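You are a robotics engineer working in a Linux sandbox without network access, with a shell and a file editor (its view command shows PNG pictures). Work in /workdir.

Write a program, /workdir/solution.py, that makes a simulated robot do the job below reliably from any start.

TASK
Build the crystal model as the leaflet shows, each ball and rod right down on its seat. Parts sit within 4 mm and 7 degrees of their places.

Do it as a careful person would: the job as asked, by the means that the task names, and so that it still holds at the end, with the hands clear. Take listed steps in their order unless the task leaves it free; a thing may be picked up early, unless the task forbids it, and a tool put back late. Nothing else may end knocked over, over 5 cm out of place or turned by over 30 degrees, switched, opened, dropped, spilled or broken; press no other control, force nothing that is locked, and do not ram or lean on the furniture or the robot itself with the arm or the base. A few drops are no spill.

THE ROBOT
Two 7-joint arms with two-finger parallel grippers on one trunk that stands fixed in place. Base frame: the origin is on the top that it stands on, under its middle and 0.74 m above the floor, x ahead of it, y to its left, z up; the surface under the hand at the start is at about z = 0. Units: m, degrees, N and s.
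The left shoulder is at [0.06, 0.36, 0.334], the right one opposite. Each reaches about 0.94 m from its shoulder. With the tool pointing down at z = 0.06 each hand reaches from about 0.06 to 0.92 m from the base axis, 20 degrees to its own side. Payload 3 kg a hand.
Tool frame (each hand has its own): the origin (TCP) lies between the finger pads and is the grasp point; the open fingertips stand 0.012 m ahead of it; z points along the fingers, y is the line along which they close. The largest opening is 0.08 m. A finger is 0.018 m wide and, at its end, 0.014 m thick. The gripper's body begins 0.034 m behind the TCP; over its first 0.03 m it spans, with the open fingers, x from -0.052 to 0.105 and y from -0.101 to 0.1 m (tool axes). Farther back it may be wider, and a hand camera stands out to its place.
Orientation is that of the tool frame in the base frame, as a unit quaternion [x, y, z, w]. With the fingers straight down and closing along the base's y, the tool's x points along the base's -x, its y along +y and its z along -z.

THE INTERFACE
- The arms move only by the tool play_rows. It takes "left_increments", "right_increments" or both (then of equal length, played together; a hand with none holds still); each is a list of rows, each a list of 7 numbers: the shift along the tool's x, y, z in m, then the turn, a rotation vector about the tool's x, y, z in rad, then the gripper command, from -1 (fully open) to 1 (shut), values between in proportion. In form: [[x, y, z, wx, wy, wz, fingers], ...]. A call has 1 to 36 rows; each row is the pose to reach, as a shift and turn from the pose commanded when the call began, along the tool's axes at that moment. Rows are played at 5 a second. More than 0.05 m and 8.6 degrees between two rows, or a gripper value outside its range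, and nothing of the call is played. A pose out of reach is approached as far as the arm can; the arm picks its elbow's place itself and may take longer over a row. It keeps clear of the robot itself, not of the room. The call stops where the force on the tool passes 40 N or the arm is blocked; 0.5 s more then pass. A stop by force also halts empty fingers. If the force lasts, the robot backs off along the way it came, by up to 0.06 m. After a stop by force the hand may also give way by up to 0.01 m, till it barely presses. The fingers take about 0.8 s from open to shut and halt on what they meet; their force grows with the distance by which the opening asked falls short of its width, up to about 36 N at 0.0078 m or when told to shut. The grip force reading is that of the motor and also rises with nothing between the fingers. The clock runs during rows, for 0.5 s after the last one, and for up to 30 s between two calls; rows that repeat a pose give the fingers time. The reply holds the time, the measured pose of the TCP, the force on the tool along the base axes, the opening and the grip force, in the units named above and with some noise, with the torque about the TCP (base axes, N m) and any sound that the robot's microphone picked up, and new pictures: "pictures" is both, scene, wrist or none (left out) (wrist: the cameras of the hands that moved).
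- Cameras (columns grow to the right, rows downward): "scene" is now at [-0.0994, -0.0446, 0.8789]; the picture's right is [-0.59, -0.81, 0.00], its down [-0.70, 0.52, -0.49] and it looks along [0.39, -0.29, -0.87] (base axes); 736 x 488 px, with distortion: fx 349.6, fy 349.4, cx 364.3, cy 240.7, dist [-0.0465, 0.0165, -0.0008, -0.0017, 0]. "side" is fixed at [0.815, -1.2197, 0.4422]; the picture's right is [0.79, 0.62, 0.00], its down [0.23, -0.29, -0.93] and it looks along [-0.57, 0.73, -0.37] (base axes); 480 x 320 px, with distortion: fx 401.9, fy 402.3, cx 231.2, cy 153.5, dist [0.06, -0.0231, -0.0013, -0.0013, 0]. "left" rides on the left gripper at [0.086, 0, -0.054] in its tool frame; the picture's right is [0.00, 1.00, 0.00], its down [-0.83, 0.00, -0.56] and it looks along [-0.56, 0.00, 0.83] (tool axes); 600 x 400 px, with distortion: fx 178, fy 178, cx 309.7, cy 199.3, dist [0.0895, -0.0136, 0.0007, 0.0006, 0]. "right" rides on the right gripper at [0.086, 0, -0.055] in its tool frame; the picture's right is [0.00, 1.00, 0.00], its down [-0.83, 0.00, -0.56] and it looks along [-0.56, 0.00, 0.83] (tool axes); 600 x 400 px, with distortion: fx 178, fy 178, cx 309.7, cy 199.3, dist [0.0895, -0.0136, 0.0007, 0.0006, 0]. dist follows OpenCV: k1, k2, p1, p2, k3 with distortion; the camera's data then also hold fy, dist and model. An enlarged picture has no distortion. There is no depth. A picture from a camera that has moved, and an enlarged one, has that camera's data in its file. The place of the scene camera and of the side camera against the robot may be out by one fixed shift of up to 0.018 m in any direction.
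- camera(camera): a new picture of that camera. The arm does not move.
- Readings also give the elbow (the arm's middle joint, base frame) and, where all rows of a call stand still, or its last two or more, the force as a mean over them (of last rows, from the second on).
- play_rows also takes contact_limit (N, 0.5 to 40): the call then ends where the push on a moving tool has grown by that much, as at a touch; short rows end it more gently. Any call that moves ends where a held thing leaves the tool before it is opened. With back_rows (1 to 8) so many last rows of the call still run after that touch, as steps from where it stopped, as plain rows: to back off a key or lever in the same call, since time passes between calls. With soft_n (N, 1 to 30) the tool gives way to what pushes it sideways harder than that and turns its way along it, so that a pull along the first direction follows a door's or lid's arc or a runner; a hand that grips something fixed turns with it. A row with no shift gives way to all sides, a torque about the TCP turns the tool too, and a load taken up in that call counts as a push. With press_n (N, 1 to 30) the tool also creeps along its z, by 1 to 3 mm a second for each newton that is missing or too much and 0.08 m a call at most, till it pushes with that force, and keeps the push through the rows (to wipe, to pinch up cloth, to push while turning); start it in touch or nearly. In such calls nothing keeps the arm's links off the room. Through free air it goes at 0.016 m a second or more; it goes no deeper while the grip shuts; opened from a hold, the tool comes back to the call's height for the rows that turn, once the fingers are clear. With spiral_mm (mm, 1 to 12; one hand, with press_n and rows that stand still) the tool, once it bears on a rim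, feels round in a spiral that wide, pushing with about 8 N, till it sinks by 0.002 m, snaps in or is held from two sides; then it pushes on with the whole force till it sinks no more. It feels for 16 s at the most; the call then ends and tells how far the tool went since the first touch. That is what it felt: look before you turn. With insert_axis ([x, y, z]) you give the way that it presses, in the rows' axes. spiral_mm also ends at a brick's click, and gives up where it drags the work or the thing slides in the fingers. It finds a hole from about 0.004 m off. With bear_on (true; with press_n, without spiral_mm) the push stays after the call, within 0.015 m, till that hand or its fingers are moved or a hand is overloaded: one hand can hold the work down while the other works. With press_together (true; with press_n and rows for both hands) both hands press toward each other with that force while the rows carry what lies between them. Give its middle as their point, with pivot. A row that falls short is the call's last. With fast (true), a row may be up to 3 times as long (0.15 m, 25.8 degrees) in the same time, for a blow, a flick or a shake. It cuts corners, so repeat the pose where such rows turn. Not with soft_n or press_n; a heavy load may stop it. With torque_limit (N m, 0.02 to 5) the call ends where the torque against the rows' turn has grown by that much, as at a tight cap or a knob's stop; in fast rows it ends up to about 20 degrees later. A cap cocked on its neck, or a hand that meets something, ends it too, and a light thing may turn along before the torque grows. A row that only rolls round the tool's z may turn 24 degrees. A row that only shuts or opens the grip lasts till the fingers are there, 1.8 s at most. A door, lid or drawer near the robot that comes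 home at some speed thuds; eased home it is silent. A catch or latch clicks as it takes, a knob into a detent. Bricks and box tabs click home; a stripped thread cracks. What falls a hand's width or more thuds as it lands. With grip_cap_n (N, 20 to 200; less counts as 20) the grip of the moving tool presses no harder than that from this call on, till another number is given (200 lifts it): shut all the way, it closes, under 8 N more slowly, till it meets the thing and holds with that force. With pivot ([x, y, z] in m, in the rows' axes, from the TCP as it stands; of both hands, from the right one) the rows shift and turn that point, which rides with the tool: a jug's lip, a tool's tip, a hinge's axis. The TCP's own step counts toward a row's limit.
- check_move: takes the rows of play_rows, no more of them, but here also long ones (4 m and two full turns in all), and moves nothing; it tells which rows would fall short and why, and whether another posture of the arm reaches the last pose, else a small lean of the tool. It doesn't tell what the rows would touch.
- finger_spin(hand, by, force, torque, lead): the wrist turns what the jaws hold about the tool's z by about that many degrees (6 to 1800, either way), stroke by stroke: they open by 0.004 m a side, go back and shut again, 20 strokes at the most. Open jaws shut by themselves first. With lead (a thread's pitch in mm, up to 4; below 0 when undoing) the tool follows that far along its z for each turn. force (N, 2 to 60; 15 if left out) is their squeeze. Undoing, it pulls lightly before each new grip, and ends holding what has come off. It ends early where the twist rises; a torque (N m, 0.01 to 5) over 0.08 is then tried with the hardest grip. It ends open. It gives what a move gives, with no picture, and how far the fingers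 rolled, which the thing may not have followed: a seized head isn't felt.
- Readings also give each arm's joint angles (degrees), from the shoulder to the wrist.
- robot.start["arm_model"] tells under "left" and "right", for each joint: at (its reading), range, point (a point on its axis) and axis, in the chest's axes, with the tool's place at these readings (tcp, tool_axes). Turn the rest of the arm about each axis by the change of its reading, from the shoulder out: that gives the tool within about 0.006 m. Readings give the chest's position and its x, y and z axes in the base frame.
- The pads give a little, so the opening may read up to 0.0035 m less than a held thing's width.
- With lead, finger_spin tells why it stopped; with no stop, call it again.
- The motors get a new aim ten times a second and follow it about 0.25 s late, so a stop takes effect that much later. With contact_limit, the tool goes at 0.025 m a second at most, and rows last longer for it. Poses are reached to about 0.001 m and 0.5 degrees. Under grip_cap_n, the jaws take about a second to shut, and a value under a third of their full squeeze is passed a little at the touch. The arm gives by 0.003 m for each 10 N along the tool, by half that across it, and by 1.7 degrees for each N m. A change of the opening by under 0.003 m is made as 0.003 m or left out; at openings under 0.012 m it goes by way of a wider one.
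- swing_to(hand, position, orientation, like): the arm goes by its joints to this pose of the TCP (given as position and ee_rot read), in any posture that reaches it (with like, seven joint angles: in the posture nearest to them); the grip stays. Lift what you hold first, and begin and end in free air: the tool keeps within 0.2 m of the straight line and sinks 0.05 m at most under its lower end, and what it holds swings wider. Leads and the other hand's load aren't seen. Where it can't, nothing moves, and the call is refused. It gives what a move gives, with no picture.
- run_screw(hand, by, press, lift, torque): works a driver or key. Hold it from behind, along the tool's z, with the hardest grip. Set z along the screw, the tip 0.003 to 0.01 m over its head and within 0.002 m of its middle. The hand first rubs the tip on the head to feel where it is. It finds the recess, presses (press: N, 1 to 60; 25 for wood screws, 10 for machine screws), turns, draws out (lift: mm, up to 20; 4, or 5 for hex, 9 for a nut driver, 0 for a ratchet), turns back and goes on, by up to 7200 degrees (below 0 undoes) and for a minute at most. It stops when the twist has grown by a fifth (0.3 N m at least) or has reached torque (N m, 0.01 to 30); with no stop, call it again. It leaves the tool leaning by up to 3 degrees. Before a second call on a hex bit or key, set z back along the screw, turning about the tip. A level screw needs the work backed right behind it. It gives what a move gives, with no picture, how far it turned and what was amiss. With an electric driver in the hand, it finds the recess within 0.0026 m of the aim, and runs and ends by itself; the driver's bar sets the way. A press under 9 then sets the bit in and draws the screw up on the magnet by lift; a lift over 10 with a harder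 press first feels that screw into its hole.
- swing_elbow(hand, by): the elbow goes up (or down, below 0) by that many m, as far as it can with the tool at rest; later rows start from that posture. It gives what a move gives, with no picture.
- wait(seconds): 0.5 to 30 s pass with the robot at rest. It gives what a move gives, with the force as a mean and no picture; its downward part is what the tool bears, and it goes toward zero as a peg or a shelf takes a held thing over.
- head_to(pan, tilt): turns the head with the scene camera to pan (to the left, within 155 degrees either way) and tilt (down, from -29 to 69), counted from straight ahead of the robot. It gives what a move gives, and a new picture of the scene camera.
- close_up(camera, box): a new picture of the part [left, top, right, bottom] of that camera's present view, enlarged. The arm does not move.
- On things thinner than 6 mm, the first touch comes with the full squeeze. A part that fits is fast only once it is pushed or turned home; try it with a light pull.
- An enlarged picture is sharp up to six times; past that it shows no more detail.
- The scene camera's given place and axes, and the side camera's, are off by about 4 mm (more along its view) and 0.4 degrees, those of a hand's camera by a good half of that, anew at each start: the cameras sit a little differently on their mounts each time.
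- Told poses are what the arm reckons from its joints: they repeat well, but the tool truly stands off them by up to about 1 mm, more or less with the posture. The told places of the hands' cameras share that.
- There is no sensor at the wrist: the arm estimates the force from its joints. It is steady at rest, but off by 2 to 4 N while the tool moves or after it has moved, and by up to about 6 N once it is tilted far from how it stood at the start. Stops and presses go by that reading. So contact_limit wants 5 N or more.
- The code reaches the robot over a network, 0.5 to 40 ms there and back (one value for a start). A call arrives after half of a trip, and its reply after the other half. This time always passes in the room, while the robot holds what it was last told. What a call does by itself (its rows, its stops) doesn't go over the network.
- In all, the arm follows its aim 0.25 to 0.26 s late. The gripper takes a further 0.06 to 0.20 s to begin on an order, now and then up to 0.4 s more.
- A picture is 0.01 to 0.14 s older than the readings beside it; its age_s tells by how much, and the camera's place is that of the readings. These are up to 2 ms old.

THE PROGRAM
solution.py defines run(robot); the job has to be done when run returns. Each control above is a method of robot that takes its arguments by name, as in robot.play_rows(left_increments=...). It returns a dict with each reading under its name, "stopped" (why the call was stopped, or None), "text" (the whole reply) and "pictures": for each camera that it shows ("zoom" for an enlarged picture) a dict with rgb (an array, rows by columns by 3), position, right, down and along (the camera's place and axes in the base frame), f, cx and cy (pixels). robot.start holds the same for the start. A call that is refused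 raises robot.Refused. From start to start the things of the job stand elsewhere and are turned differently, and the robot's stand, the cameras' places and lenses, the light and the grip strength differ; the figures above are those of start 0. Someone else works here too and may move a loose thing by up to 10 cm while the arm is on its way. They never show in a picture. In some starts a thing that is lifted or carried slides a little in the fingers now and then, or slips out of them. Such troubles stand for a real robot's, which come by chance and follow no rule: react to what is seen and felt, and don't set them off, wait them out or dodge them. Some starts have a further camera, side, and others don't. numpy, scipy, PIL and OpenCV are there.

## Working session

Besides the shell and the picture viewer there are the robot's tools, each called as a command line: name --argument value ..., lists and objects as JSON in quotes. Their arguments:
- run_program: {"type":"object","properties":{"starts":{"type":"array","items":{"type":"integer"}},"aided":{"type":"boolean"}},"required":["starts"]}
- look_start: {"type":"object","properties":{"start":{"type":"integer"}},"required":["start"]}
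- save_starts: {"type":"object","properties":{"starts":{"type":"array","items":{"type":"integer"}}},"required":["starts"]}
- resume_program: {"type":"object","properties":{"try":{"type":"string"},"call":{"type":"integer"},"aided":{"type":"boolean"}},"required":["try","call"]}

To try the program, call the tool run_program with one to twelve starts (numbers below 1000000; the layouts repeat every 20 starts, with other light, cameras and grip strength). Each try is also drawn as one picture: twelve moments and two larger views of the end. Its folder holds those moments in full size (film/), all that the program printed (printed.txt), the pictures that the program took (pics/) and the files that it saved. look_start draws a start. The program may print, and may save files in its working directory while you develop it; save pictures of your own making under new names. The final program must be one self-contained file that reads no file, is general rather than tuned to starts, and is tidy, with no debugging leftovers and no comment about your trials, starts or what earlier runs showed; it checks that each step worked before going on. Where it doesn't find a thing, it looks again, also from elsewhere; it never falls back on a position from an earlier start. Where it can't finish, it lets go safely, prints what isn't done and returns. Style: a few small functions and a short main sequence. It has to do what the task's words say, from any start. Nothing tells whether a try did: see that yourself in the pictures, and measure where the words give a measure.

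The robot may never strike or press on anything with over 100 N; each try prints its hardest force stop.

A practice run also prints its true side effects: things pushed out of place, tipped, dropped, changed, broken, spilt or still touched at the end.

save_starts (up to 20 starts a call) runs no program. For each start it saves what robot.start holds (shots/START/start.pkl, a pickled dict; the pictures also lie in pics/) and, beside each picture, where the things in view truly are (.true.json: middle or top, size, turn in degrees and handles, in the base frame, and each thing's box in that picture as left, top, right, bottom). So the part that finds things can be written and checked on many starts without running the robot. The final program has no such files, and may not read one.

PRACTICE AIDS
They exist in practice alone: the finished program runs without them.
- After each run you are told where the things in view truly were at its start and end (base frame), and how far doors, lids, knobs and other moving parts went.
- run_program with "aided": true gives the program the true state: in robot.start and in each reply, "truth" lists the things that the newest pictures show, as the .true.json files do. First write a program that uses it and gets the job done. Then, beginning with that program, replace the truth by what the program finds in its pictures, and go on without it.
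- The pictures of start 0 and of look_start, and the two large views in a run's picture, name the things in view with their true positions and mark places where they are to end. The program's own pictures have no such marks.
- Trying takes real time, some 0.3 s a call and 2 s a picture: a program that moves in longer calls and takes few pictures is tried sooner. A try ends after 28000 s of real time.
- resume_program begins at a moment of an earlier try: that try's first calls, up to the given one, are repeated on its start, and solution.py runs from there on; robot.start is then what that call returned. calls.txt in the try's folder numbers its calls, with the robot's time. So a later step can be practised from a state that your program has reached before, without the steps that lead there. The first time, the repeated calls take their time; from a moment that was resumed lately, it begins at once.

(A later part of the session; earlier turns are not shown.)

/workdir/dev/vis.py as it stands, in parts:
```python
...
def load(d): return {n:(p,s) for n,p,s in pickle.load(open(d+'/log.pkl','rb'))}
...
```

```bash
cd /workdir; awk '/PUT green ball 1 /{f=1} f' runs/017_start1/log.txt | cut -c1-200 | sed 's/ q \[.*//' | head -42
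```

```text
[  54   86.5] PUT green ball 1 cpu 0.3 posture [  0.18 -25.82  -4.49  -0.01   0.51   0.  ]
[  55   89.5]   play 8  (221.3 -439.1 379.6) err (0.3 -1.2 -0.4) F [-0.9, -2.9, -0.9] gap 0.0495
[  56   95.8]   swing_to 0  (430.4 -550.1 380.1)  F [-2.1, -0.6, -1.3] gap 0.0495
[  58  102.8]   play 26  (313.6 -824.9 80.6) err (0.1 0.3 -0.5) F [-0.6, -1.0, -0.8] gap 0.0495
[  59  102.8] #11 spot_part red ball share 0.97 d (1.4 1.3 0.2) rot [-0.1 -0.   0. ] tilt 0.1 true-est (-2.3 -1.6 1.7) tilt 0
[  60  104.1]   play 3  (315.2 -824.1 55.8) err (0.3 -0.3 -0.5) F [-0.8, -1.9, 2.3] gap 0.0495
[  61  105.8]   play 6 10 (315.8 -823.7 32.2) err (0.9 0.1 0.9) F [1.4, -0.6, 1.6] gap 0.0495
[  62  107.4]   play 2  (315.8 -823.8 31.8) err (0.0 -0.1 -0.4) F [1.2, 0.5, 0.1] gap 0.0335
[  63  109.4]   play 7  (315.5 -823.7 81.3) err (-0.3 0.1 -0.5) tip (-0.3 0.1 -0.5) F [-1.1, 0.0, -0.9] gap 0.0335
[  63  109.4] TOOK red ball cpu 1.3 posture [  0.53 -61.15 101.21   0.     0.1   -0.  ] load (0.7 0.0 8.6) tilt 6 roll 0
[  64  109.4] #12 spot_load red ball share 0.73 d (-0.4 -0.6 -1.0) rot [0. 0. 0.] tilt 0.1 true-est (-3.1 -1.2 1.3) tilt 0
[  65  109.4] #13 SEARCH red ball
[  66  109.4] #14 spot_load red ball share 0.95 d (1.3 -0.2 -0.9) rot [ 0.  -0.2 -0.2] tilt 13.6 true-est (-2.6 -0.8 0.5) tilt 0
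[  68  115.5]   play 22  (298.2 -495.3 98.5) err (0.4 -0.2 -0.4) tip (0.4 -0.3 -0.4) F [0.1, -4.2, 0.2] gap 0.0335
[  69  115.5] #15 spot_load red ball share 0.83 d (-0.3 0.4 0.1) rot [-0.  0.  0.] tilt 0.2 true-est (-0.2 -2.0 0.6) tilt 14
[  71  115.5] #16 spot_seat base share 0.64 d (0.1 0.8 -0.2) rot [ 0.   0.  -0.1] tilt 0.0 true-est (-0.4 -0.8 0.8) tilt 0
[  72  117.3]   play 5  (298.4 -494.4 71.2) err (0.1 0.1 0.4) tip (0.2 0.1 0.4) F [1.9, -3.3, 1.9] gap 0.0335
[  73  117.3] #17 spot_load red ball share 0.91 d (0.1 -0.3 0.3) rot [0.  0.1 0. ] tilt 0.3 true-est (0.2 -1.9 0.3) tilt 14
[  75  117.3] #18 spot_seat base share 0.59 d (0.3 -0.1 -0.0) rot [0.  0.  0.1] tilt 0.0 true-est (-0.6 -0.8 0.8) tilt 0
[  76  118.6]   play 3  (298.0 -494.1 62.3) err (-0.3 0.4 0.1) tip (-0.4 0.3 0.1) F [-0.1, -2.8, 1.0] gap 0.0335
[  77  119.7]   play 10 12 (298.4 -494.4 60.3) err (0.1 0.1 23.1) tip (0.0 0.0 23.1) F [0.6, -2.1, 0.5] gap 0.0335
[  77  119.7]   short 13.1
[  78  121.2]   play 5  (298.1 -494.7 84.2) err (-0.2 -0.2 0.0) tip (-0.1 0.0 0.0) F [-0.8, -0.9, -0.8] gap 0.0335
[  79  121.2] #19 spot_load red ball share 0.92 d (-0.1 0.2 -0.4) rot [ 0.   0.1 -0. ] tilt 0.4 true-est (-0.3 -2.7 -0.1) tilt 14
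[  81  121.2] #20 spot_seat base share 0.62 d (-0.2 -0.0 0.2) rot [ 0.  0. -0.] tilt 0.0 true-est (-0.5 -0.7 0.6) tilt 0
[  82  122.8]   play 4  (298.5 -495.9 70.9) err (-0.1 0.2 -0.1) tip (-0.0 0.0 -0.1) F [-0.4, -0.7, 1.8] gap 0.0335
[  83  122.8] #21 spot_load red ball share 0.94 d (0.0 0.0 0.1) rot [0. 0. 0.] tilt 0.4 true-est (0.4 -2.3 0.3) tilt 13
[  85  122.8] #22 spot_seat base share 0.61 d (-0.2 0.2 -0.1) rot [ 0.  0. -0.] tilt 0.0 true-est (-0.3 -0.9 0.7) tilt 0
[  86  124.2]   play 3  (298.8 -495.7 61.9) err (0.4 0.2 -0.0) tip (0.4 0.2 -0.0) F [-0.3, -0.6, 1.1] gap 0.0335
[  87  125.7]   play 10 12 (298.2 -496.0 54.2) err (-0.2 -0.1 17.3) tip (-0.2 -0.1 17.3) F [0.9, -2.1, 2.0] gap 0.0335
[  88  127.0]   play 7 24 (298.2 -496.1 54.0) err (-0.2 -0.2 17.1) tip (-0.2 -0.2 17.1) F [-0.3, -2.1, 0.6] gap 0.0335
[  88  127.0]   short 7.1
[  89  128.7]   play 6  (298.2 -495.4 83.9) err (-0.2 0.5 -0.0) tip (-0.4 0.5 -0.0) F [0.1, -2.7, -0.6] gap 0.0335
[  90  128.7] #23 spot_load red ball share 0.93 d (-0.1 0.1 -0.5) rot [ 0.   0.1 -0. ] tilt 0.3 true-est (-0.2 -1.9 -0.2) tilt 13
[  92  128.7] #24 spot_seat base share 0.61 d (0.0 -0.1 0.3) rot [ 0.  0. -0.] tilt 0.0 true-est (-0.3 -0.8 0.4) tilt 0
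[  93  130.3]   play 4  (298.5 -493.4 70.5) err (0.5 -0.4 -0.2) tip (0.6 -0.4 -0.2) F [-1.7, -1.9, 2.6] gap 0.0335
[  94  130.3] #25 spot_load red ball share 0.92 d (0.1 0.1 0.4) rot [ 0.  0. -0.] tilt 0.4 true-est (0.5 -2.8 0.5) tilt 13
[  96  130.3] #26 spot_seat base share 0.65 d (-0.1 -0.1 -0.3) rot [ 0.  0. -0.] tilt 0.0 true-est (-0.2 -0.8 0.8) tilt 0
[  97  131.7]   play 3  (297.8 -492.5 62.2) err (-0.2 0.5 0.4) tip (-0.3 0.5 0.4) F [-2.1, -2.4, 3.9] gap 0.0335
[  98  133.0]   play 10 12 (298.3 -493.5 59.8) err (0.3 -0.5 23.0) tip (0.2 -0.5 23.0) F [-2.2, -1.8, 0.8] gap 0.0335
[  98  133.0]   short 13.0
[  99  134.5]   play 5  (297.4 -492.1 83.4) err (-0.6 0.9 -0.4) tip (-0.5 1.0 -0.4) F [0.4, -0.6, -0.6] gap 0.0335
```

```bash
cd /workdir; cat dev/ov.py; cat tmp/t17.py; ls dev tmp | head -80 | tr '\n' ' '
```

```text
# usage: ov.py RUN COLS WIDTH idx... [-g gain] : overlay of fits (after) on their views
import sys; sys.path.insert(0,'/workdir/dev')
from vis import *
def recs(run): return pickle.load(open(f'/workdir/runs/{run}/rec.pkl','rb'))
import os
def zooms(run): return sorted(glob.glob(f'/workdir/runs/{run}/pics/*_zoom.png'),key=lambda f:int(os.path.basename(f).split('_')[0]))
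def views_of(run,r):
    out=[]
    for meta,fingers,mount in r['views']:
        f=zooms(run)[meta['k']] if 'k' in meta else zooms(run)[[int(l.split()[0]) for l in open(f'/workdir/runs/{run}/calls.txt') if 'close_up' in l].index(meta['call'])]
        rgb=cv2.imread(f)[...,::-1].copy()
        v=View(dict(meta,rgb=rgb),mount,fingers); v.rgb=rgb; out.append(v)
    return out
def scene_of(r,after=True):
    scene=[Thing(*x) for x in r['scene']]
    things=[scene[t] if isinstance(t,int) else Thing(*t) for t in r['things']]
    if after:
        for t,a in zip(things,r['after']): t.p,t.R=a[1],a[2]
    return things,scene
if __name__=='__main__':
    a=sys.argv[1:]; gain=1; raw='-r' in a
    if raw: a.remove('-r')
    if '-g' in a: i=a.index('-g'); gain=float(a[i+1]); del a[i:i+2]
    run,cols,w=a[0],int(a[1]),int(a[2]); R=recs(run); ims=[]
    for s in a[3:]:
        i,_,sel=s.partition(':'); r=R[int(i)]; things,scene=scene_of(r); V=views_of(run,r)
        if sel: V=[V[int(k)] for k in sel.split(',')]
        for v in V:
            im=draw(v,[] if raw else (things or [t for t in scene if t.kind!='leaflet']),scene,gain=gain)
            cv2.putText(im,f"#{i} {r['who']}",(8,30),0,1,(0,255,255),2); ims.append(im)
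    mont(ims,cols,w=w)
# offline stock-taking on recorded surveys, with shares
import sys; sys.path.insert(0,'dev')
from ov import *
import sol
from collections import defaultdict
S=defaultdict(list); f0=sol.fit
def fit(things,*a,**k):
    s=f0(things,*a,**k); S[sys._getframe(1).f_code.co_name.strip('<>')+':'+sys._getframe(2).f_code.co_name+':'+things[0].kind].append(round(float(s),2)); return s
sol.fit=fit
class A:
    def held(s): return []
for arg in sys.argv[1:]:
    run,i=arg.split(':'); r=recs(run)[int(i)]; V=views_of(run,r); old=scene_of(r)[1]; b=Bench(A()); S.clear()
    b.plates={t.kind:t for t in old if t.shape.box is not None}
    b.built={s:b.goal(s) for st in LEAFLET for s in st if any(t.kind==s.kind and norm(t.p-b.goal(s).p)<1e-5 for t in old)}; n=len(b.built)
    t=time.time(); take_stock(b,V)
    print(arg,f'{time.time()-t:.1f}s built {n}->{len(b.built)}','missing',{k:missing(b,k) for k in OPENING if missing(b,k)},[(x.kind,(x.p*1e3).round().tolist(),round(angle(x.axis,UP))) for x in b.loose if angle(x.axis,UP)>2])
    if os.environ.get('V'):
        for k,v in S.items(): print('    ',k,sorted(v)[::-1][:14])
dev: e1.py e2.py e3.py e4.py e5.py e6.py e7.py lib0.py mk.sh mont.py ov.py sab.json sum.py vis.py wrap.py  tmp: a.png all_scene_0.png all_scene_1.png all_side_0.png all_side_1.png b.png cal.py m m.py ms.pkl o1 o1.txt o2 o2.txt p0.txt p1.txt sc0.pkl sc1.pkl sol.py src_v1 t1.py t10.py t11.py t12.py t13.py t14.py t15.py t16.py t17.py t18.py t19.py t2.py t20.py t3.py t4.py t5.py t6.py t7.py t8.py t9.py 
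```

```bash
cd /workdir; python3 dev/ov.py 017_start1 4 400 12 14 17 13 >/dev/null; cp tmp/a.png tmp/b.png; python3 dev/ov.py 017_start7 4 400 179 181 183 184; python3 - <<'E'
import cv2,numpy as np
a=cv2.imread('/workdir/tmp/b.png');b=cv2.imread('/workdir/tmp/a.png');cv2.imwrite('/workdir/tmp/a.png',np.vstack([a,b]))
E
```

```text
(no output)
```

View /workdir/tmp/a.png

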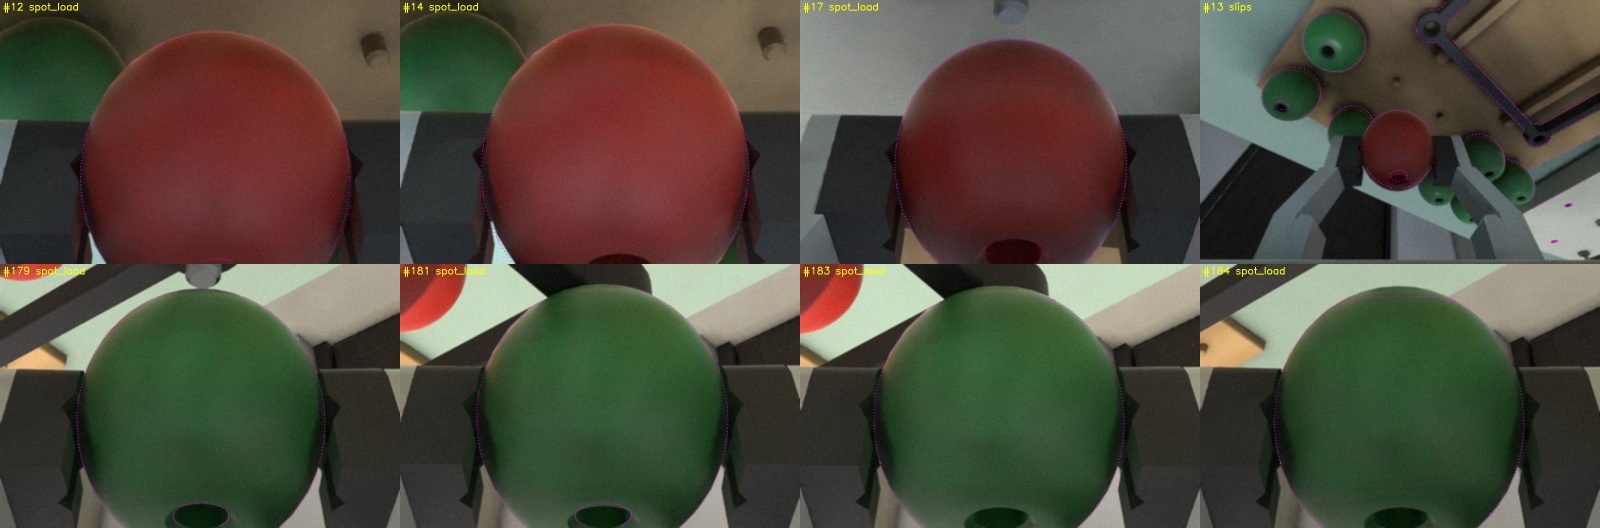

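```bash
cd /workdir; grep "^\[ 3\(5[5-9]\|6[0-7]\)" runs/017_start11/log.txt | cut -c1-250; echo; grep -B4 "TROUBLE in carry : the .* slipped" runs/017_start9/log.txt runs/016_start6/log.txt runs/017_start11/log.txt -h | cut -c1-170
```

```text
[ 356  392.0] #104 spot_part corner rod share 0.99 d (-0.0 1.3 0.4) rot [-0.1  0.   0. ] tilt 0.1 
[ 357  393.2]   play 3  (313.2 -189.0 141.1) err (-0.2 -0.5 -0.0) F [-0.9, 0.6, 2.1] gap 0.0238 q [ 52 -19 -24 173 -18  26 -24] elb [ 0.07 -0.41  0.66]  ['stops so far: 1']
[ 358  394.9]   play 6 10 (313.6 -187.9 115.8) err (0.2 0.6 -0.3) F [-1.3, 0.0, 2.4] gap 0.0238 q [ 54 -12 -25 172 -16  19 -25] elb [ 0.09 -0.38  0.66]  ['stops so far: 1']
[ 359  396.1]   play 2  (313.6 -187.9 115.8) err (0.0 0.0 0.0) F [-1.3, 0.1, 2.7] gap 0.0097 q [ 54 -12 -25 172 -16  19 -25] elb [ 0.09 -0.38  0.66]  ['stops so far: 1']
[ 360  397.8]   play 6  (313.5 -188.6 165.5) err (-0.1 -0.7 -0.3) tip (-0.1 -0.7 -0.3) F [0.3, 0.6, -1.7] gap 0.0097 q [ 51 -25 -22 172 -17  33 -24] elb [ 0.04 -0.43  0.65]  ['stops so far: 1']
[ 360  397.8] TOOK corner rod cpu 0.6 posture [ 0.31 34.06 35.99  0.    0.   -0.  ] load (0.8 0.0 41.7) tilt -0 roll 0
[ 362  397.8] #105 spot_load corner rod share 0.99 d (0.1 -0.6 -0.5) rot [-0.   0.4  0. ] tilt 0.6 
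[ 364  405.8]   play 36  (279.6 -600.4 327.4) err (-0.2 1.2 2.4) tip (-0.1 0.6 2.4) F [-0.5, 0.2, 1.0] gap 0.0097 q [ -2 -54 -40 155 -33  74  -7] elb [-0.16 -0.41  0.57]  ['stops so far: 1']
[ 365  407.8]   play 10  (257.9 -622.5 324.6) err (14.6 11.0 119.6) tip (14.3 11.3 119.6) F [-0.5, 0.0, 2.3] gap 0.0097 q [-10 -51 -39 155 -31  72  -9] elb [-0.15 -0.38  0.58] stopped in row 4 (right hand): the arm was blocked; the commanded pose ['t
[ 365  407.8] TROUBLE in carry : a move was stopped: stopped in row 4 (right hand): the arm was blocked; the commanded pose is now the measured one
[ 366  409.5]   play 6  (257.9 -622.2 384.9) err (0.0 0.3 0.3) tip (0.0 0.3 0.3) F [-0.4, -0.5, 1.2] gap 0.0097 q [ -9 -52 -34 148 -27  80 -10] elb [-0.15 -0.37  0.58]  ['hardest press of base, trunk or arm so far: 32 N', 'stops so far: 2']
[ 367  409.5]   check right hand would fall short: row 16, 17 (row 16: the arm is stretched; short by 0.006 m and 0.0 degrees; another posture of the arm reaches the last pose)

[ 272  307.8]   play 6  (369.5 -350.1 154.9) err (-0.9 -0.1 0.1) tip (-0.9 -0.1 0.1) F [0.7, -0.7, -2.2] gap 0.0341 q [ 33 -25 -40 170 -30  33   3] elb [ 0.03 -0.44  0.65
[ 272  307.8] TOOK stemmed ball cpu 1.5 posture [ 0.31  1.83 17.75 -0.    0.01  0.  ] load (0.3 0.0 2.6) tilt 0 roll -0
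[ 274  307.8] #82 spot_load stemmed ball share 0.88 d (-0.4 0.2 0.5) rot [ 0.2  0.3 -0. ] tilt 0.6 true-est (-0.2 0.2 -0.3) tilt 0
[ 276  313.1]   play 25  (304.6 -567.2 175.2) err (0.4 -0.2 8.7) tip (0.6 0.0 8.7) F [-1.4, 0.2, 0.2] gap 0.0 q [  0 -31 -50 168 -37  40  26] elb [-0.06 -0.42  0.63] stop
[ 276  313.1] TROUBLE in carry : the stemmed ball slipped out of the fingers
--
[ 109  163.2]   play 7  (369.7 -878.4 82.0) err (-0.6 -0.5 -0.3) tip (-0.6 -0.5 -0.3) F [-0.5, -2.1, -0.6] gap 0.0368 q [-69  31  10 115  -9  34 -53] elb [ 0.16 -0.57  0.
[ 109  163.2] TOOK green ball cpu 2.4 posture [  0.6  -59.15  59.15  -0.01  -0.    -0.  ] load (0.3 0.0 7.9) tilt -0 roll -0
[ 110  163.2] #28 spot_load green ball share 0.97 d (0.3 -0.2 -1.1) rot [-0.1  1.  -0. ] tilt 1.0 true-est (-1.2 -0.4 -1.2) tilt 0
[ 112  165.1]   play 30  (410.6 -798.1 100.6) err (25.8 -392.2 0.7) tip (25.2 -392.1 0.7) F [-0.5, -2.5, -1.5] gap 0.003 q [-67  24  15 125 -11  31 -52] elb [ 0.16 -0.54 
[ 112  165.1] TROUBLE in carry : the green ball slipped out of the fingers
--
[ 674  741.9]   play 7  (463.2 -885.4 81.2) err (-0.1 -0.2 0.0) tip (-0.1 -0.2 -0.0) F [-1.1, 0.0, 0.6] gap 0.0362 q [-42  40 -12 101  11  41  11] elb [ 0.25 -0.55  0.52]
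[ 674  741.9] TOOK green ball cpu 2.0 posture [  0.66 -52.5  -17.39  -0.    -0.     0.  ] load (0.1 0.0 8.6) tilt -0 roll -0
[ 675  741.9] #181 spot_load green ball share 0.96 d (-0.0 0.1 -1.9) rot [-0.3  1.  -0. ] tilt 1.2 true-est (-1.3 2.4 -0.4) tilt 0
[ 677  743.0]   play 27  (463.1 -886.0 157.5) err (77.9 -390.2 -78.5) tip (77.8 -389.7 -78.5) F [0.0, 0.0, 1.3] gap 0.0122 q [-40  32 -14 101   9  48  12] elb [ 0.23 -0.5
[ 677  743.0] TROUBLE in carry : the green ball slipped out of the fingers
--
[ 730  819.4]   play 7  (462.7 -936.4 81.8) err (-0.3 -0.1 -0.3) tip (-0.3 -0.1 -0.3) F [0.4, 0.7, 0.5] gap 0.0362 q [ -49   45   -6   91   -1   43 -102] elb [ 0.24 -0.58
[ 730  819.4] TOOK green ball cpu 1.9 posture [  0.7  -55.06 105.16  -0.01   0.1   -0.  ] load (-0.3 0.0 7.8) tilt 6 roll -0
[ 731  819.4] #192 spot_load green ball share 0.98 d (-0.0 -0.5 -0.6) rot [ 0.1  0.5 -0. ] tilt 0.5 true-est (-1.9 0.1 -0.6) tilt 0
[ 733  820.8]   play 22  (463.3 -935.8 176.4) err (80.6 -300.5 -61.8) tip (80.6 -300.6 -61.8) F [-0.3, -0.9, 1.7] gap 0.0 q [ -48   36   -7   91   -2   52 -102] elb [ 0.2
[ 733  820.8] TROUBLE in carry : the green ball slipped out of the fingers
```

```bash
cd /workdir; cat dev/vis.py | head -40; python3 dev/ov.py 017_start0 4 400 194:2,3,4,5,6,7 2:5,7
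```

```text
import sys,pickle,glob,time,numpy as np,cv2,json
np.set_printoptions(precision=4,suppress=True,linewidth=170)
src=''.join(open(f).read() for f in sorted(glob.glob('/workdir/src/*.py')))
open('/workdir/tmp/sol.py','w').write(src)
sys.path.insert(0,'/workdir/tmp')
from sol import *
def load(d): return {n:(p,s) for n,p,s in pickle.load(open(d+'/log.pkl','rb'))}
def mkview(p,s,mount=np.zeros(6)):
    R=Rot.from_quat(s['right_ee_rot']).as_matrix(); P=np.array(s['right_position'])
    v=View(p,mount,[P+block(*b)@R.T for b in hand_boxes(s['right_finger_gap'])[:5]]); v.rgb=p['rgb']; return v
def draw(v,things,scene=None,sc=2,gain=1,color=(255,0,255),im=None):
    if im is None: im=cv2.resize(np.clip((v.root**2)[...,::-1]*gain,0,255).astype('u1'),None,fx=sc,fy=sc,interpolation=cv2.INTER_CUBIC)
    seen=v.cover(things if scene is None else scene)
    for t in things:
        for q in v.project(outline(v,t,seen)[:,:3])[0]: cv2.circle(im,tuple(np.round(((q+.5)*sc-.5)*16).astype(int)),12,color,-1,cv2.LINE_AA,4)
    return im
def mont(ims,cols,out='/workdir/tmp/a.png',w=None):
    H,W=ims[0].shape[:2]
    if w: H=int(H*w/W); W=w
    ims=[cv2.resize(i,(W,H),interpolation=cv2.INTER_AREA) for i in ims]
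    while len(ims)%cols: ims.append(ims[0]*0)
    cv2.imwrite(out,np.vstack([np.hstack(ims[r:r+cols]) for r in range(0,len(ims),cols)]))
def truth(k,name=None):
    T=pickle.load(open(f'/workdir/sv/{k}/log.pkl','rb'))[0][2]['truth']
    return [t for t in T if name is None or name in t['name']]
```

View /workdir/tmp/a.png

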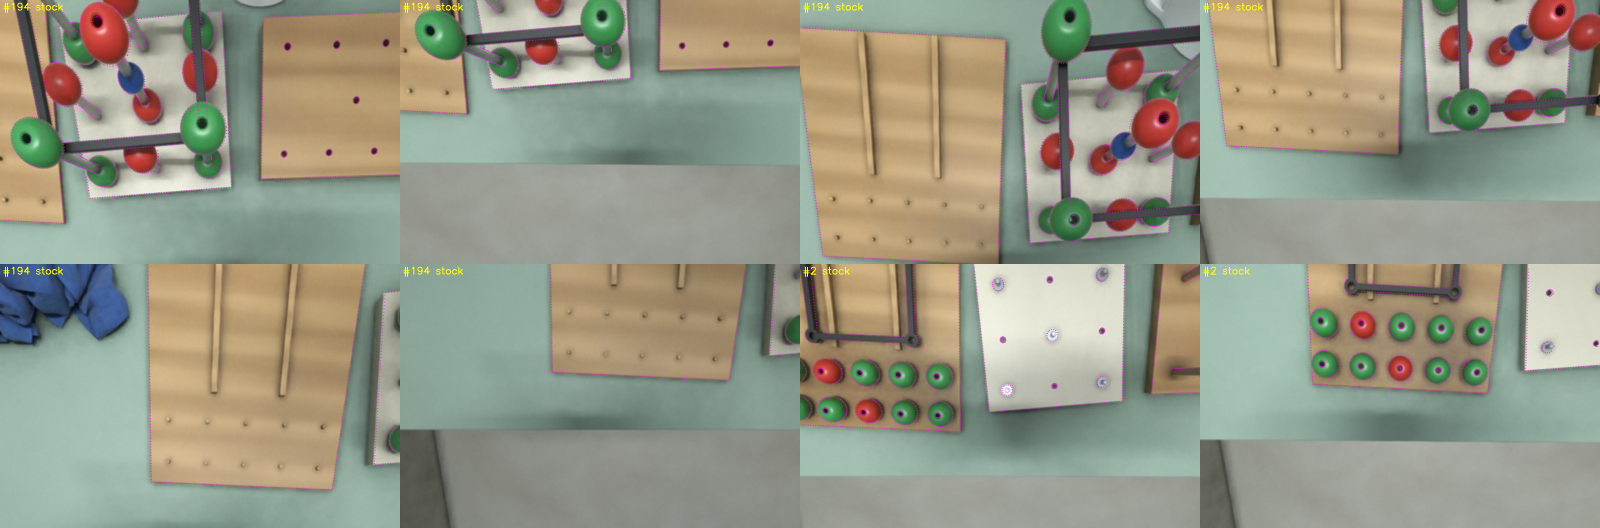

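```bash
cd /workdir; for d in runs/01[2-7]_start*; do [ -f $d/log.txt ] && grep -H -m2 "hardest press\|was blocked" $d/log.txt | cut -c1-260; done; grep -B3 -m1 "stops so far" runs/017_start11/log.txt | cut -c1-330; grep -n "^365 \|^ *365" runs/017_start11/calls.txt | cut -c1-600; ls runs/017_start11/film
```

```text
runs/017_start11/log.txt:[  77  107.2]   play 8  (324.6 -564.8 289.1) err (12.1 -1.1 -90.9) F [-1.0, 0.5, 2.4] gap 0.0483 q [-154   73  122  157  -55   82  -43] elb [-0.17 -0.55  0.47] stopped in row 7 (right hand): the arm was blocked (upper arm on somet ['th
runs/017_start11/log.txt:[ 365  407.8]   play 10  (257.9 -622.5 324.6) err (14.6 11.0 119.6) tip (14.3 11.3 119.6) F [-0.5, 0.0, 2.3] gap 0.0097 q [-10 -51 -39 155 -31  72  -9] elb [-0.15 -0.38  0.58] stopped in row 4 (right hand): the arm was blocked; the com
[  75  104.6]   play 6  (312.5 -563.7 103.7) err (-0.4 0.5 0.1) F [-1.1, 0.3, 0.7] gap 0.0483 q [-157   14  105  169  -39   16  -64] elb [ 0.04 -0.45  0.65]  
[  76  104.6] #18 put red ball share 0.97 d (0.5 0.5 0.4) rot [-0.7  0.5  0. ] tilt 0.9 true-est (-1.7 -0.2 0.3) tilt 0
[  76  104.6] PUT red ball 2 cpu 0.4 posture [  0.32 -38.89  88.48  -0.05  -0.05  -0.  ]
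[  77  107.2]   play 8  (324.6 -564.8 289.1) err (12.1 -1.1 -90.9) F [-1.0, 0.5, 2.4] gap 0.0483 q [-154   73  122  157  -55   82  -43] elb [-0.17 -0.55  0.47] stopped in row 7 (right hand): the arm was blocked (upper arm on somet ['the right upper arm leant on something, up to 49 N', 'stops so far: 1']
365:365 407.8 s play_rows
00_0s.png
01_38s.png
02_86s.png
03_147s.png
04_210s.png
05_302s.png
06_431s.png
07_600s.png
08_784s.png
09_976s.png
10_1145s.png
11_1283s.png
```

```bash
cd /workdir; grep "^\[  [4-7][0-9]" runs/017_start11/log.txt | grep "play\|swing\|TOOK\|PUT" | sed 's/ err.* q / q /' | cut -c1-150; grep "^\[ 365" runs/017_start11/log.txt | head -1 | cut -c230-; python3 - <<'E'
import cv2,numpy as np
a=[cv2.imread('/workdir/runs/017_start11/film/'+f) for f in ('02_86s.png','06_431s.png')]
print(a[0].shape); cv2.imwrite('/workdir/tmp/a.png',np.hstack(a))
E
```

```text
[  40   71.8]   play 20  (247.1 -495.8 99.5) q [-77 -19  52 174  25  39 -22] elb [ 0.11 -0.29  0.65]  
[  44   73.6]   play 5  (247.8 -495.0 70.4) q [-87  -8  58 174  13  29 -13] elb [ 0.13 -0.36  0.65]  
[  48   75.0]   play 3  (247.9 -495.3 62.0) q [-91  -4  59 173   7  27  -9] elb [ 0.13 -0.38  0.65]  
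[  49   77.0]   play 10 12 (248.4 -495.3 47.8) q [-94   4  55 172 -15  23   5] elb [ 0.12 -0.43  0.65] stopped in row 7 (right hand): the force on the
[  51   78.2]   play 2  (247.8 -494.2 47.8) q [-94   4  55 173 -14  23   5] elb [ 0.12 -0.43  0.65]  
[  52   79.9]   play 6  (248.3 -494.2 107.0) q [-78 -22  54 173  27  42 -23] elb [ 0.11 -0.28  0.65]  
[  53   79.9] PUT green ball 1 cpu 0.4 posture [  0.23 -35.48   5.44   0.     0.31  -0.  ]
[  55   86.1]   play 20  (408.8 -881.5 78.4) q [-98  47  45 107 -45  46 -69] elb [ 0.08 -0.64  0.51]  
[  57   87.3]   play 3  (408.6 -881.4 52.1) q [-96  49  42 106 -47  44 -68] elb [ 0.09 -0.64  0.49]  
[  58   89.0]   play 6 10 (409.2 -880.9 27.5) q [-94  52  40 105 -49  42 -66] elb [ 0.09 -0.65  0.48]  
[  59   90.4]   play 2  (409.2 -880.9 27.4) q [-94  52  40 105 -49  42 -66] elb [ 0.09 -0.65  0.48]  
[  60   92.3]   play 7  (409.3 -880.9 77.0) q [-98  47  45 107 -46  46 -68] elb [ 0.08 -0.64  0.51]  
[  60   92.3] TOOK red ball cpu 1.6 posture [  0.63 -56.16  96.03  -0.     0.     0.  ] load (-0.0 0.0 3.2) tilt 0 roll -0
[  63   96.3]   play 17  (314.6 -564.5 93.7) q [-145   13   92  168  -43   15  -60] elb [ 0.05 -0.47  0.64]  
[  67   98.1]   play 5  (313.9 -564.2 67.0) q [-100    9   48  167  -44    6  -59] elb [ 0.1  -0.47  0.64]  
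[  71   99.5]   play 3  (313.1 -564.0 57.9) q [-94  12  40 166 -50   5 -56] elb [ 0.1  -0.49  0.63]  
[  72  101.5]   play 10 12 (313.8 -563.7 43.5) q [-82  15  26 163 -62   3 -45] elb [ 0.12 -0.51  0.62] stopped in row 7 (right hand): the force on the
[  74  102.7]   play 2  (312.9 -564.2 43.6) q [-82  15  26 163 -62   3 -45] elb [ 0.12 -0.51  0.62]  
[  75  104.6]   play 6  (312.5 -563.7 103.7) q [-157   14  105  169  -39   16  -64] elb [ 0.04 -0.45  0.65]  
[  76  104.6] PUT red ball 2 cpu 0.4 posture [  0.32 -38.89  88.48  -0.05  -0.05  -0.  ]
[  77  107.2]   play 8  (324.6 -564.8 289.1) q [-154   73  122  157  -55   82  -43] elb [-0.17 -0.55  0.47] stopped in row 7 (right hand): the arm was
[  78  108.4]   play 2  (324.5 -564.8 289.2) q [-154   74  122  157  -55   82  -43] elb [-0.17 -0.55  0.46]  ['stops so far: 1']
[  79  110.1]   play 6  (324.5 -564.7 349.1) q [-149   76  129  150  -50   91  -42] elb [-0.16 -0.56  0.46]  ['stops so far: 1']
he commanded pose ['the right forearm leant on something, up to 32 N', 'hardest press of base, trunk or arm so far: 32 N', 'stops so far: 2']
(400, 640, 3)
```

View /workdir/tmp/a.png

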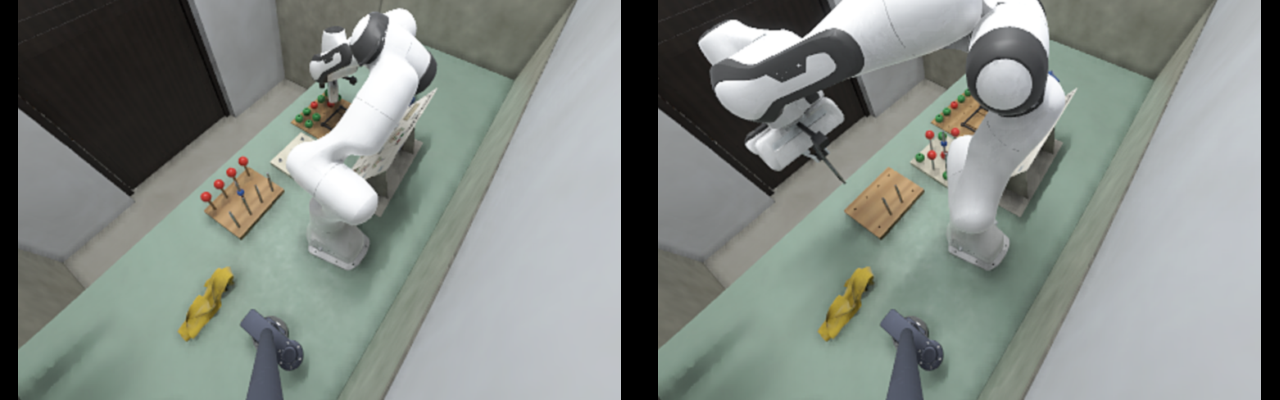

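```bash
cd /workdir; grep -n -A12 "def raise_elbow" tmp/src_v1/*.py | cut -d- -f3- | head -20; for d in runs/01[2-7]_start*; do [ -f $d/log.txt ] && python3 - $d <<'E'
import sys,re
L=open(sys.argv[1]+'/log.txt').read()
e=[float(x) for x in re.findall(r'elb \[ *(-?[\d.]+)',L)]
if e: print(sys.argv[1][5:],sorted(e)[:4],'n<-0.11',sum(x<-0.11 for x in e),end=' | ')
E
done; echo; grep -h -B1 "swing_elbow" runs/01[3-4]_start{5,7,17}/log.txt 2>/dev/null| grep "q \[" | sed 's/ err.* q / q /;s/ F .* q / q /' | cut -c1-130 | head -24
```

```text
tmp/src_v1/d_arm.py:109:    def raise_elbow(self):
        """Bring the elbow back over the arm when it has drifted aside."""
        if abs(self.state['right_joint angles'][2]) > 40:
            try:
                self.state = self.robot.swing_elbow(hand='right', by=0.2)
            except self.robot.Refused:
                pass

    def grip(self, opening):
        self.opening = opening
        self.play([self.pose] * 2)

    def picture(self, box):
014_start11 [-0.15, -0.14, -0.14, -0.12] n<-0.11 4 | 014_start17 [-0.17, -0.11, -0.11, -0.1] n<-0.11 1 | 014_start18 [-0.15, -0.13, -0.13, -0.13] n<-0.11 7 | 014_start5 [-0.18, -0.13, -0.13, -0.12] n<-0.11 5 | 014_start6 [-0.18, -0.12, -0.11, -0.1] n<-0.11 2 | 014_start7 [0.0, 0.0, 0.01, 0.01] n<-0.11 0 | 016_start6 [-0.12, -0.12, -0.12, -0.12] n<-0.11 4 | 017_start0 [-0.16, -0.14, -0.14, -0.12] n<-0.11 4 | 017_start1 [-0.1, -0.07, -0.07, -0.06] n<-0.11 0 | 017_start11 [-0.17, -0.17, -0.16, -0.16] n<-0.11 16 | 017_start12 [-0.08, -0.07, -0.06, -0.06] n<-0.11 0 | 017_start2 [-0.11, -0.1, -0.08, -0.07] n<-0.11 0 | 017_start3 [-0.21, -0.2, -0.19, -0.19] n<-0.11 19 | 017_start7 [-0.08, -0.08, -0.07, -0.07] n<-0.11 0 | 017_start9 [-0.18, -0.16, -0.16, -0.16] n<-0.11 27 | 
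[  11   15.0]   play 10  (431.9 -349.6 370.7) q [-46 -28  41 131  14  90 -14] elb [ 0.03 -0.25  0.64]  
[  14   16.6]   swing_elbow 0  (432.0 -349.4 370.9)  q [-14 -21  14 132   4  88  -3] elb [ 0.03 -0.33  0.66]  ['right hand out of 
[  51   78.6]   swing_elbow 0  (238.7 -423.9 108.5)  q [-73 -31  65 174  40  58 -21] elb [ 0.09 -0.21  0.62]  ['right hand out of 
[  60   90.7]   swing_elbow 0  (398.5 -717.7 67.7)  q [-163  -47  118  127   54   54  -37] elb [ 0.33 -0.36  0.52]  ['right hand o
[  75  103.5]   swing_elbow 0  (236.3 -561.9 103.2)  q [-87 -16  48 173  21  29 -30] elb [ 0.12 -0.32  0.65]  ['right hand out of 
[  98  131.6]   swing_elbow 0  (307.1 -490.7 109.9)  q [-75 -22  64 173  29  27 -71] elb [ 0.11 -0.26  0.64]  ['right hand out of 
[ 121  160.0]   swing_elbow 0  (375.5 -419.9 108.3)  q [-143   11  124  169  -27   20  -38] elb [ 0.09 -0.42  0.65]  ['right hand 
[ 130  171.3]   swing_elbow 0  (397.6 -664.1 73.1)  q [-162  -29  127  142   51   30  -78] elb [ 0.27 -0.36  0.59]  ['right hand o
[ 145  182.9]   swing_elbow 0  (376.0 -560.4 105.5)  q [-123  -10   97  160   30   21  -69] elb [ 0.16 -0.35  0.64]  ['right hand 
[ 155  196.0]   swing_elbow 0  (324.9 -229.4 163.6)  q [ 15 -22  15 168   1  42 -32] elb [ 0.01 -0.35  0.66]  ['right hand out of 
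[ 182  224.9]   swing_elbow 0  (386.9 -323.0 157.3)  q [  73   -8  -83  151   29   63 -149] elb [ 0.13 -0.42  0.65]  ['right hand 
[ 213  247.7]   swing_elbow 0  (236.3 -494.3 173.0)  q [ -21  -21  -37  165   13   68 -151] elb [-0.01 -0.39  0.65]  ['right hand 
[ 223  260.1]   swing_elbow 0  (384.5 -139.3 158.8)  q [ -8  -4  47 149 -15  46 -40] elb [ 0.1  -0.3   0.65]  ['right hand out of 
[ 241  276.2]   swing_elbow 0  (304.1 -421.2 173.7)  q [ 27 -40 -40 174 -48  60 -31] elb [-0.06 -0.48  0.62]  ['right hand out of 
[ 268  303.6]   swing_elbow 0  (306.8 -560.4 173.2)  q [-11 -21 -31 163 -16  46   4] elb [ 0.01 -0.39  0.66]  ['right hand out of 
[ 322  357.3]   swing_elbow 0  (233.6 -421.3 215.2)  q [ -9 -42 -11 172  -8  77   4] elb [-0.09 -0.35  0.62]  ['right hand out of 
[ 332  369.7]   swing_elbow 0  (265.2 -199.1 157.8)  q [ 12 -32  35 174  21  45 -34] elb [-0.06 -0.34  0.64]  ['right hand out of 
[ 398  429.4]   swing_elbow 0  (266.1 -319.7 156.9)  q [-35 -53  63 174  46  70 -37] elb [-0.09 -0.17  0.56]  ['right hand out of 
[ 416  445.2]   swing_elbow 0  (378.1 -561.7 209.0)  q [-67 -10  35 146   5  61  -7] elb [ 0.11 -0.35  0.66]  ['right hand out of 
[  50   75.3]   swing_elbow 0  (276.3 -417.4 109.0)  q [-66 -29  62 174  43  49 -17] elb [ 0.08 -0.22  0.63]  ['right hand out of 
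[  59   88.3]   swing_elbow 0  (392.8 -721.3 72.9)  q [-81  26  32 131 -22  39  13] elb [ 0.13 -0.55  0.59]  ['right hand out of r
[  74  100.3]   swing_elbow 0  (246.4 -555.0 109.0)  q [-65 -14  22 173  13  30 -10] elb [ 0.09 -0.35  0.66]  ['right hand out of 
[  97  127.5]   swing_elbow 0  (328.6 -498.2 102.5)  q [ -69  -12   51  171   35   20 -128] elb [ 0.12 -0.33  0.65]  ['right hand 
[ 120  150.9]   swing_elbow 0  (410.7 -444.4 108.6)  q [-78  -5  68 163  14  19 -68] elb [ 0.14 -0.35  0.65]  ['right hand out of 
```

```bash
cd /workdir; python3 - <<'E'
import pickle,glob,numpy as np
np.set_printoptions(precision=3,suppress=True,linewidth=170)
fs=sorted(glob.glob('shots/*/start.pkl'),key=lambda f:int(f.split('/')[1]))
s=pickle.load(open(fs[0],'rb'))
m=s['arm_model']['right']; print(m if not isinstance(m,dict) else {k:v for k,v in m.items()})
for f in fs:
    s=pickle.load(open(f,'rb')); print(f.split('/')[1],np.round(s['right_elbow'],2),np.round(s['right_joint angles']).astype(int),end=' | ')
E
```

```text
{'at': [-2.29, -45.71, -1.78, 156.36, -0.94, 69.27, -2.93], 'range': [[-164.0, 164.0], [-99.0, 99.0], [-164.0, 164.0], [6.0, 174.0], [-164.0, 164.0], [-33.0, 179.0], [-209.0, 119.0]], 'point': [[0.06, -0.36, 0.0], [0.06, -0.36, 0.0], [-0.166, -0.3509, 0.2207], [-0.1086, -0.3558, 0.2797], [0.2792, -0.3785, 0.2214], [0.2792, -0.3785, 0.2214], [0.3672, -0.3827, 0.1145]], 'axis': [[0.0, 0.0, 1.0], [0.04, 0.9992, 0.0], [-0.7152, 0.0287, 0.6983], [0.0618, 0.9978, 0.0223], [0.9344, -0.0499, -0.3528], [0.056, 0.9984, 0.0069], [0.0017, 0.0068, -1.0]], 'slides': [False, False, False, False, False, False, False], 'tcp': [0.3674, -0.382, 0.0145], 'tool_axes': [[-1.0, 0.0049, -0.0017], [0.0049, 1.0, 0.0068], [0.0017, 0.0068, -1.0]]}
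0 [-0.11 -0.36  0.61] [ -2 -46  -2 156  -1  69  -3] | 1 [-0.12 -0.34  0.61] [ -8 -48  -2 156  -2  71  -9] | 2 [ 0.06 -0.31  0.66] [-88 -23  -1 140   0  64 -88] | 3 [-0.13 -0.33  0.6 ] [ -9 -51  -2 159  -2  72 -10] | 4 [-0.01 -0.33  0.65] [-25 -28   1 143   0  65 -25] | 5 [ 0.06 -0.34  0.66] [-89 -19   0 146   0  53 -89] | 6 [-0.11 -0.33  0.61] [-11 -47  -4 156  -4  71 -13] | 7 [ 0.01 -0.34  0.66] [-19 -24   1 146   0  58 -19] | 8 [ 0.01 -0.36  0.66] [-44 -20 -28 147 -12  52 -63] | 9 [ 0.01 -0.34  0.66] [-24 -24   0 137   0  67 -24] | 10 [ 0.02 -0.34  0.66] [-20 -23   0 143   0  60 -20] | 11 [ 0.05 -0.32  0.66] [-85 -22  -4 141  -2  61 -88] | 12 [ 0.05 -0.34  0.66] [-86 -17  -3 147  -1  50 -88] | 13 [-0.04 -0.32  0.64] [-23 -34  -2 145  -1  69 -24] | 14 [ 0.04 -0.31  0.66] [-81 -24  -7 137  -3  67 -86] | 15 [-0.08 -0.31  0.62] [-19 -42  -2 152  -1  70 -20] | 16 [-0.12 -0.43  0.6 ] [ 12 -48 -21 156 -16  71   3] | 17 [ 0.05 -0.31  0.66] [-86 -23  -2 140  -1  63 -88] | 18 [-0.01 -0.32  0.65] [-29 -30   0 142   0  68 -30] | 19 [ 0.05 -0.32  0.66] [-85 -22  -3 142  -1  60 -88] | 
```

```bash
cd /workdir; for k in 0 3 9 11; do grep -h "elb \[-0\.\(1[3-9]\|2\)" runs/017_start$k/log.txt | sed 's/ err.* q / q /;s/ F .* q / q /;s/  */ /g' | cut -c1-112 | awk '{n=$2+0; if ($1!="[") n=substr($1,2)+0; if (n-last>6 || NR==1) print; last=n}' | sed "s/^/$k /"; done
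```

```text
0 [ 154 202.5] play 8 (329.1 -563.5 379.5) q [ 8 -52 -36 147 -27 79 -10] elb [-0.14 -0.44 0.58] 
0 [ 280 324.4] play 6 (259.2 -568.2 233.9) q [ -7 -47 -43 166 -33 63 20] elb [-0.14 -0.39 0.59] 
3 [ 198 222.2] play 35 (205.2 -486.7 164.6) q [ -2 -54 -68 172 -32 71 -88] elb [-0.18 -0.43 0.55] 
3 [ 314 324.6] play 13 (204.6 -414.8 206.7) q [ -1 -54 -54 174 -14 82 -130] elb [-0.17 -0.42 0.56] 
3 [ 343 353.5] play 36 (201.9 -556.9 309.6) q [ -2 -64 -46 156 -29 94 41] elb [-0.2 -0.41 0.52] 
9 [ 279 317.5] play 5 (305.0 -566.9 380.4) q [ 0 -52 -31 149 -24 79 24] elb [-0.15 -0.4 0.58] 
9 [ 370 414.1] play 13 (230.0 -430.8 206.7) q [ 0 -49 -49 172 -12 76 -131] elb [-0.14 -0.42 0.58] 
9 [ 380 417.8] play 3 (229.5 -428.5 166.8) q [ 9 -50 -65 174 -24 70 -126] elb [-0.14 -0.47 0.56] 
9 [ 411 447.1] play 36 (245.9 -558.6 326.7) q [ -5 -54 -32 156 -29 86 -10] elb [-0.16 -0.39 0.58] 
9 [ 539 556.5] play 31 (233.2 -433.4 238.2) q [ 5 -50 -37 168 -15 84 31] elb [-0.13 -0.43 0.59] 
9 [ 551 565.1] play 6 (232.5 -432.8 247.3) q [ 4 -50 -35 167 -13 86 30] elb [-0.13 -0.42 0.59] 
9 [ 562 583.2] play 22 (234.6 -572.4 238.5) q [-13 -51 -42 167 -34 66 17] elb [-0.15 -0.37 0.58] 
9 [ 585 608.3] play 22 (303.7 -497.2 241.3) q [ 4 -48 -37 167 -29 63 24] elb [-0.13 -0.42 0.59] 
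9 [ 597 617.3] play 6 (301.5 -496.9 248.7) q [ 3 -50 -37 167 -28 65 23] elb [-0.14 -0.42 0.59] 
11 [ 77 107.2] play 8 (324.6 -564.8 289.1) q [-154 73 122 157 -55 82 -43] elb [-0.17 -0.55 0.47] stopped in row 7 (
11 [ 364 405.8] play 36 (279.6 -600.4 327.4) q [ -2 -54 -40 155 -33 74 -7] elb [-0.16 -0.41 0.57] ['stops so far: 1
11 [ 435 489.3] play 36 (243.4 -634.3 309.0) q [-18 -47 -36 157 -28 67 -13] elb [-0.13 -0.35 0.6 ] ['hardest press 
11 [ 562 596.2] play 22 (248.1 -495.1 236.9) q [ 2 -52 -41 167 -27 77 30] elb [-0.15 -0.42 0.58] ['hardest press of
11 [1118 1276.6] play 5 (249.5 -499.5 267.6) q [-16 -51 -23 167 -14 75 26] elb [-0.14 -0.34 0.59] ['hardest press o
```

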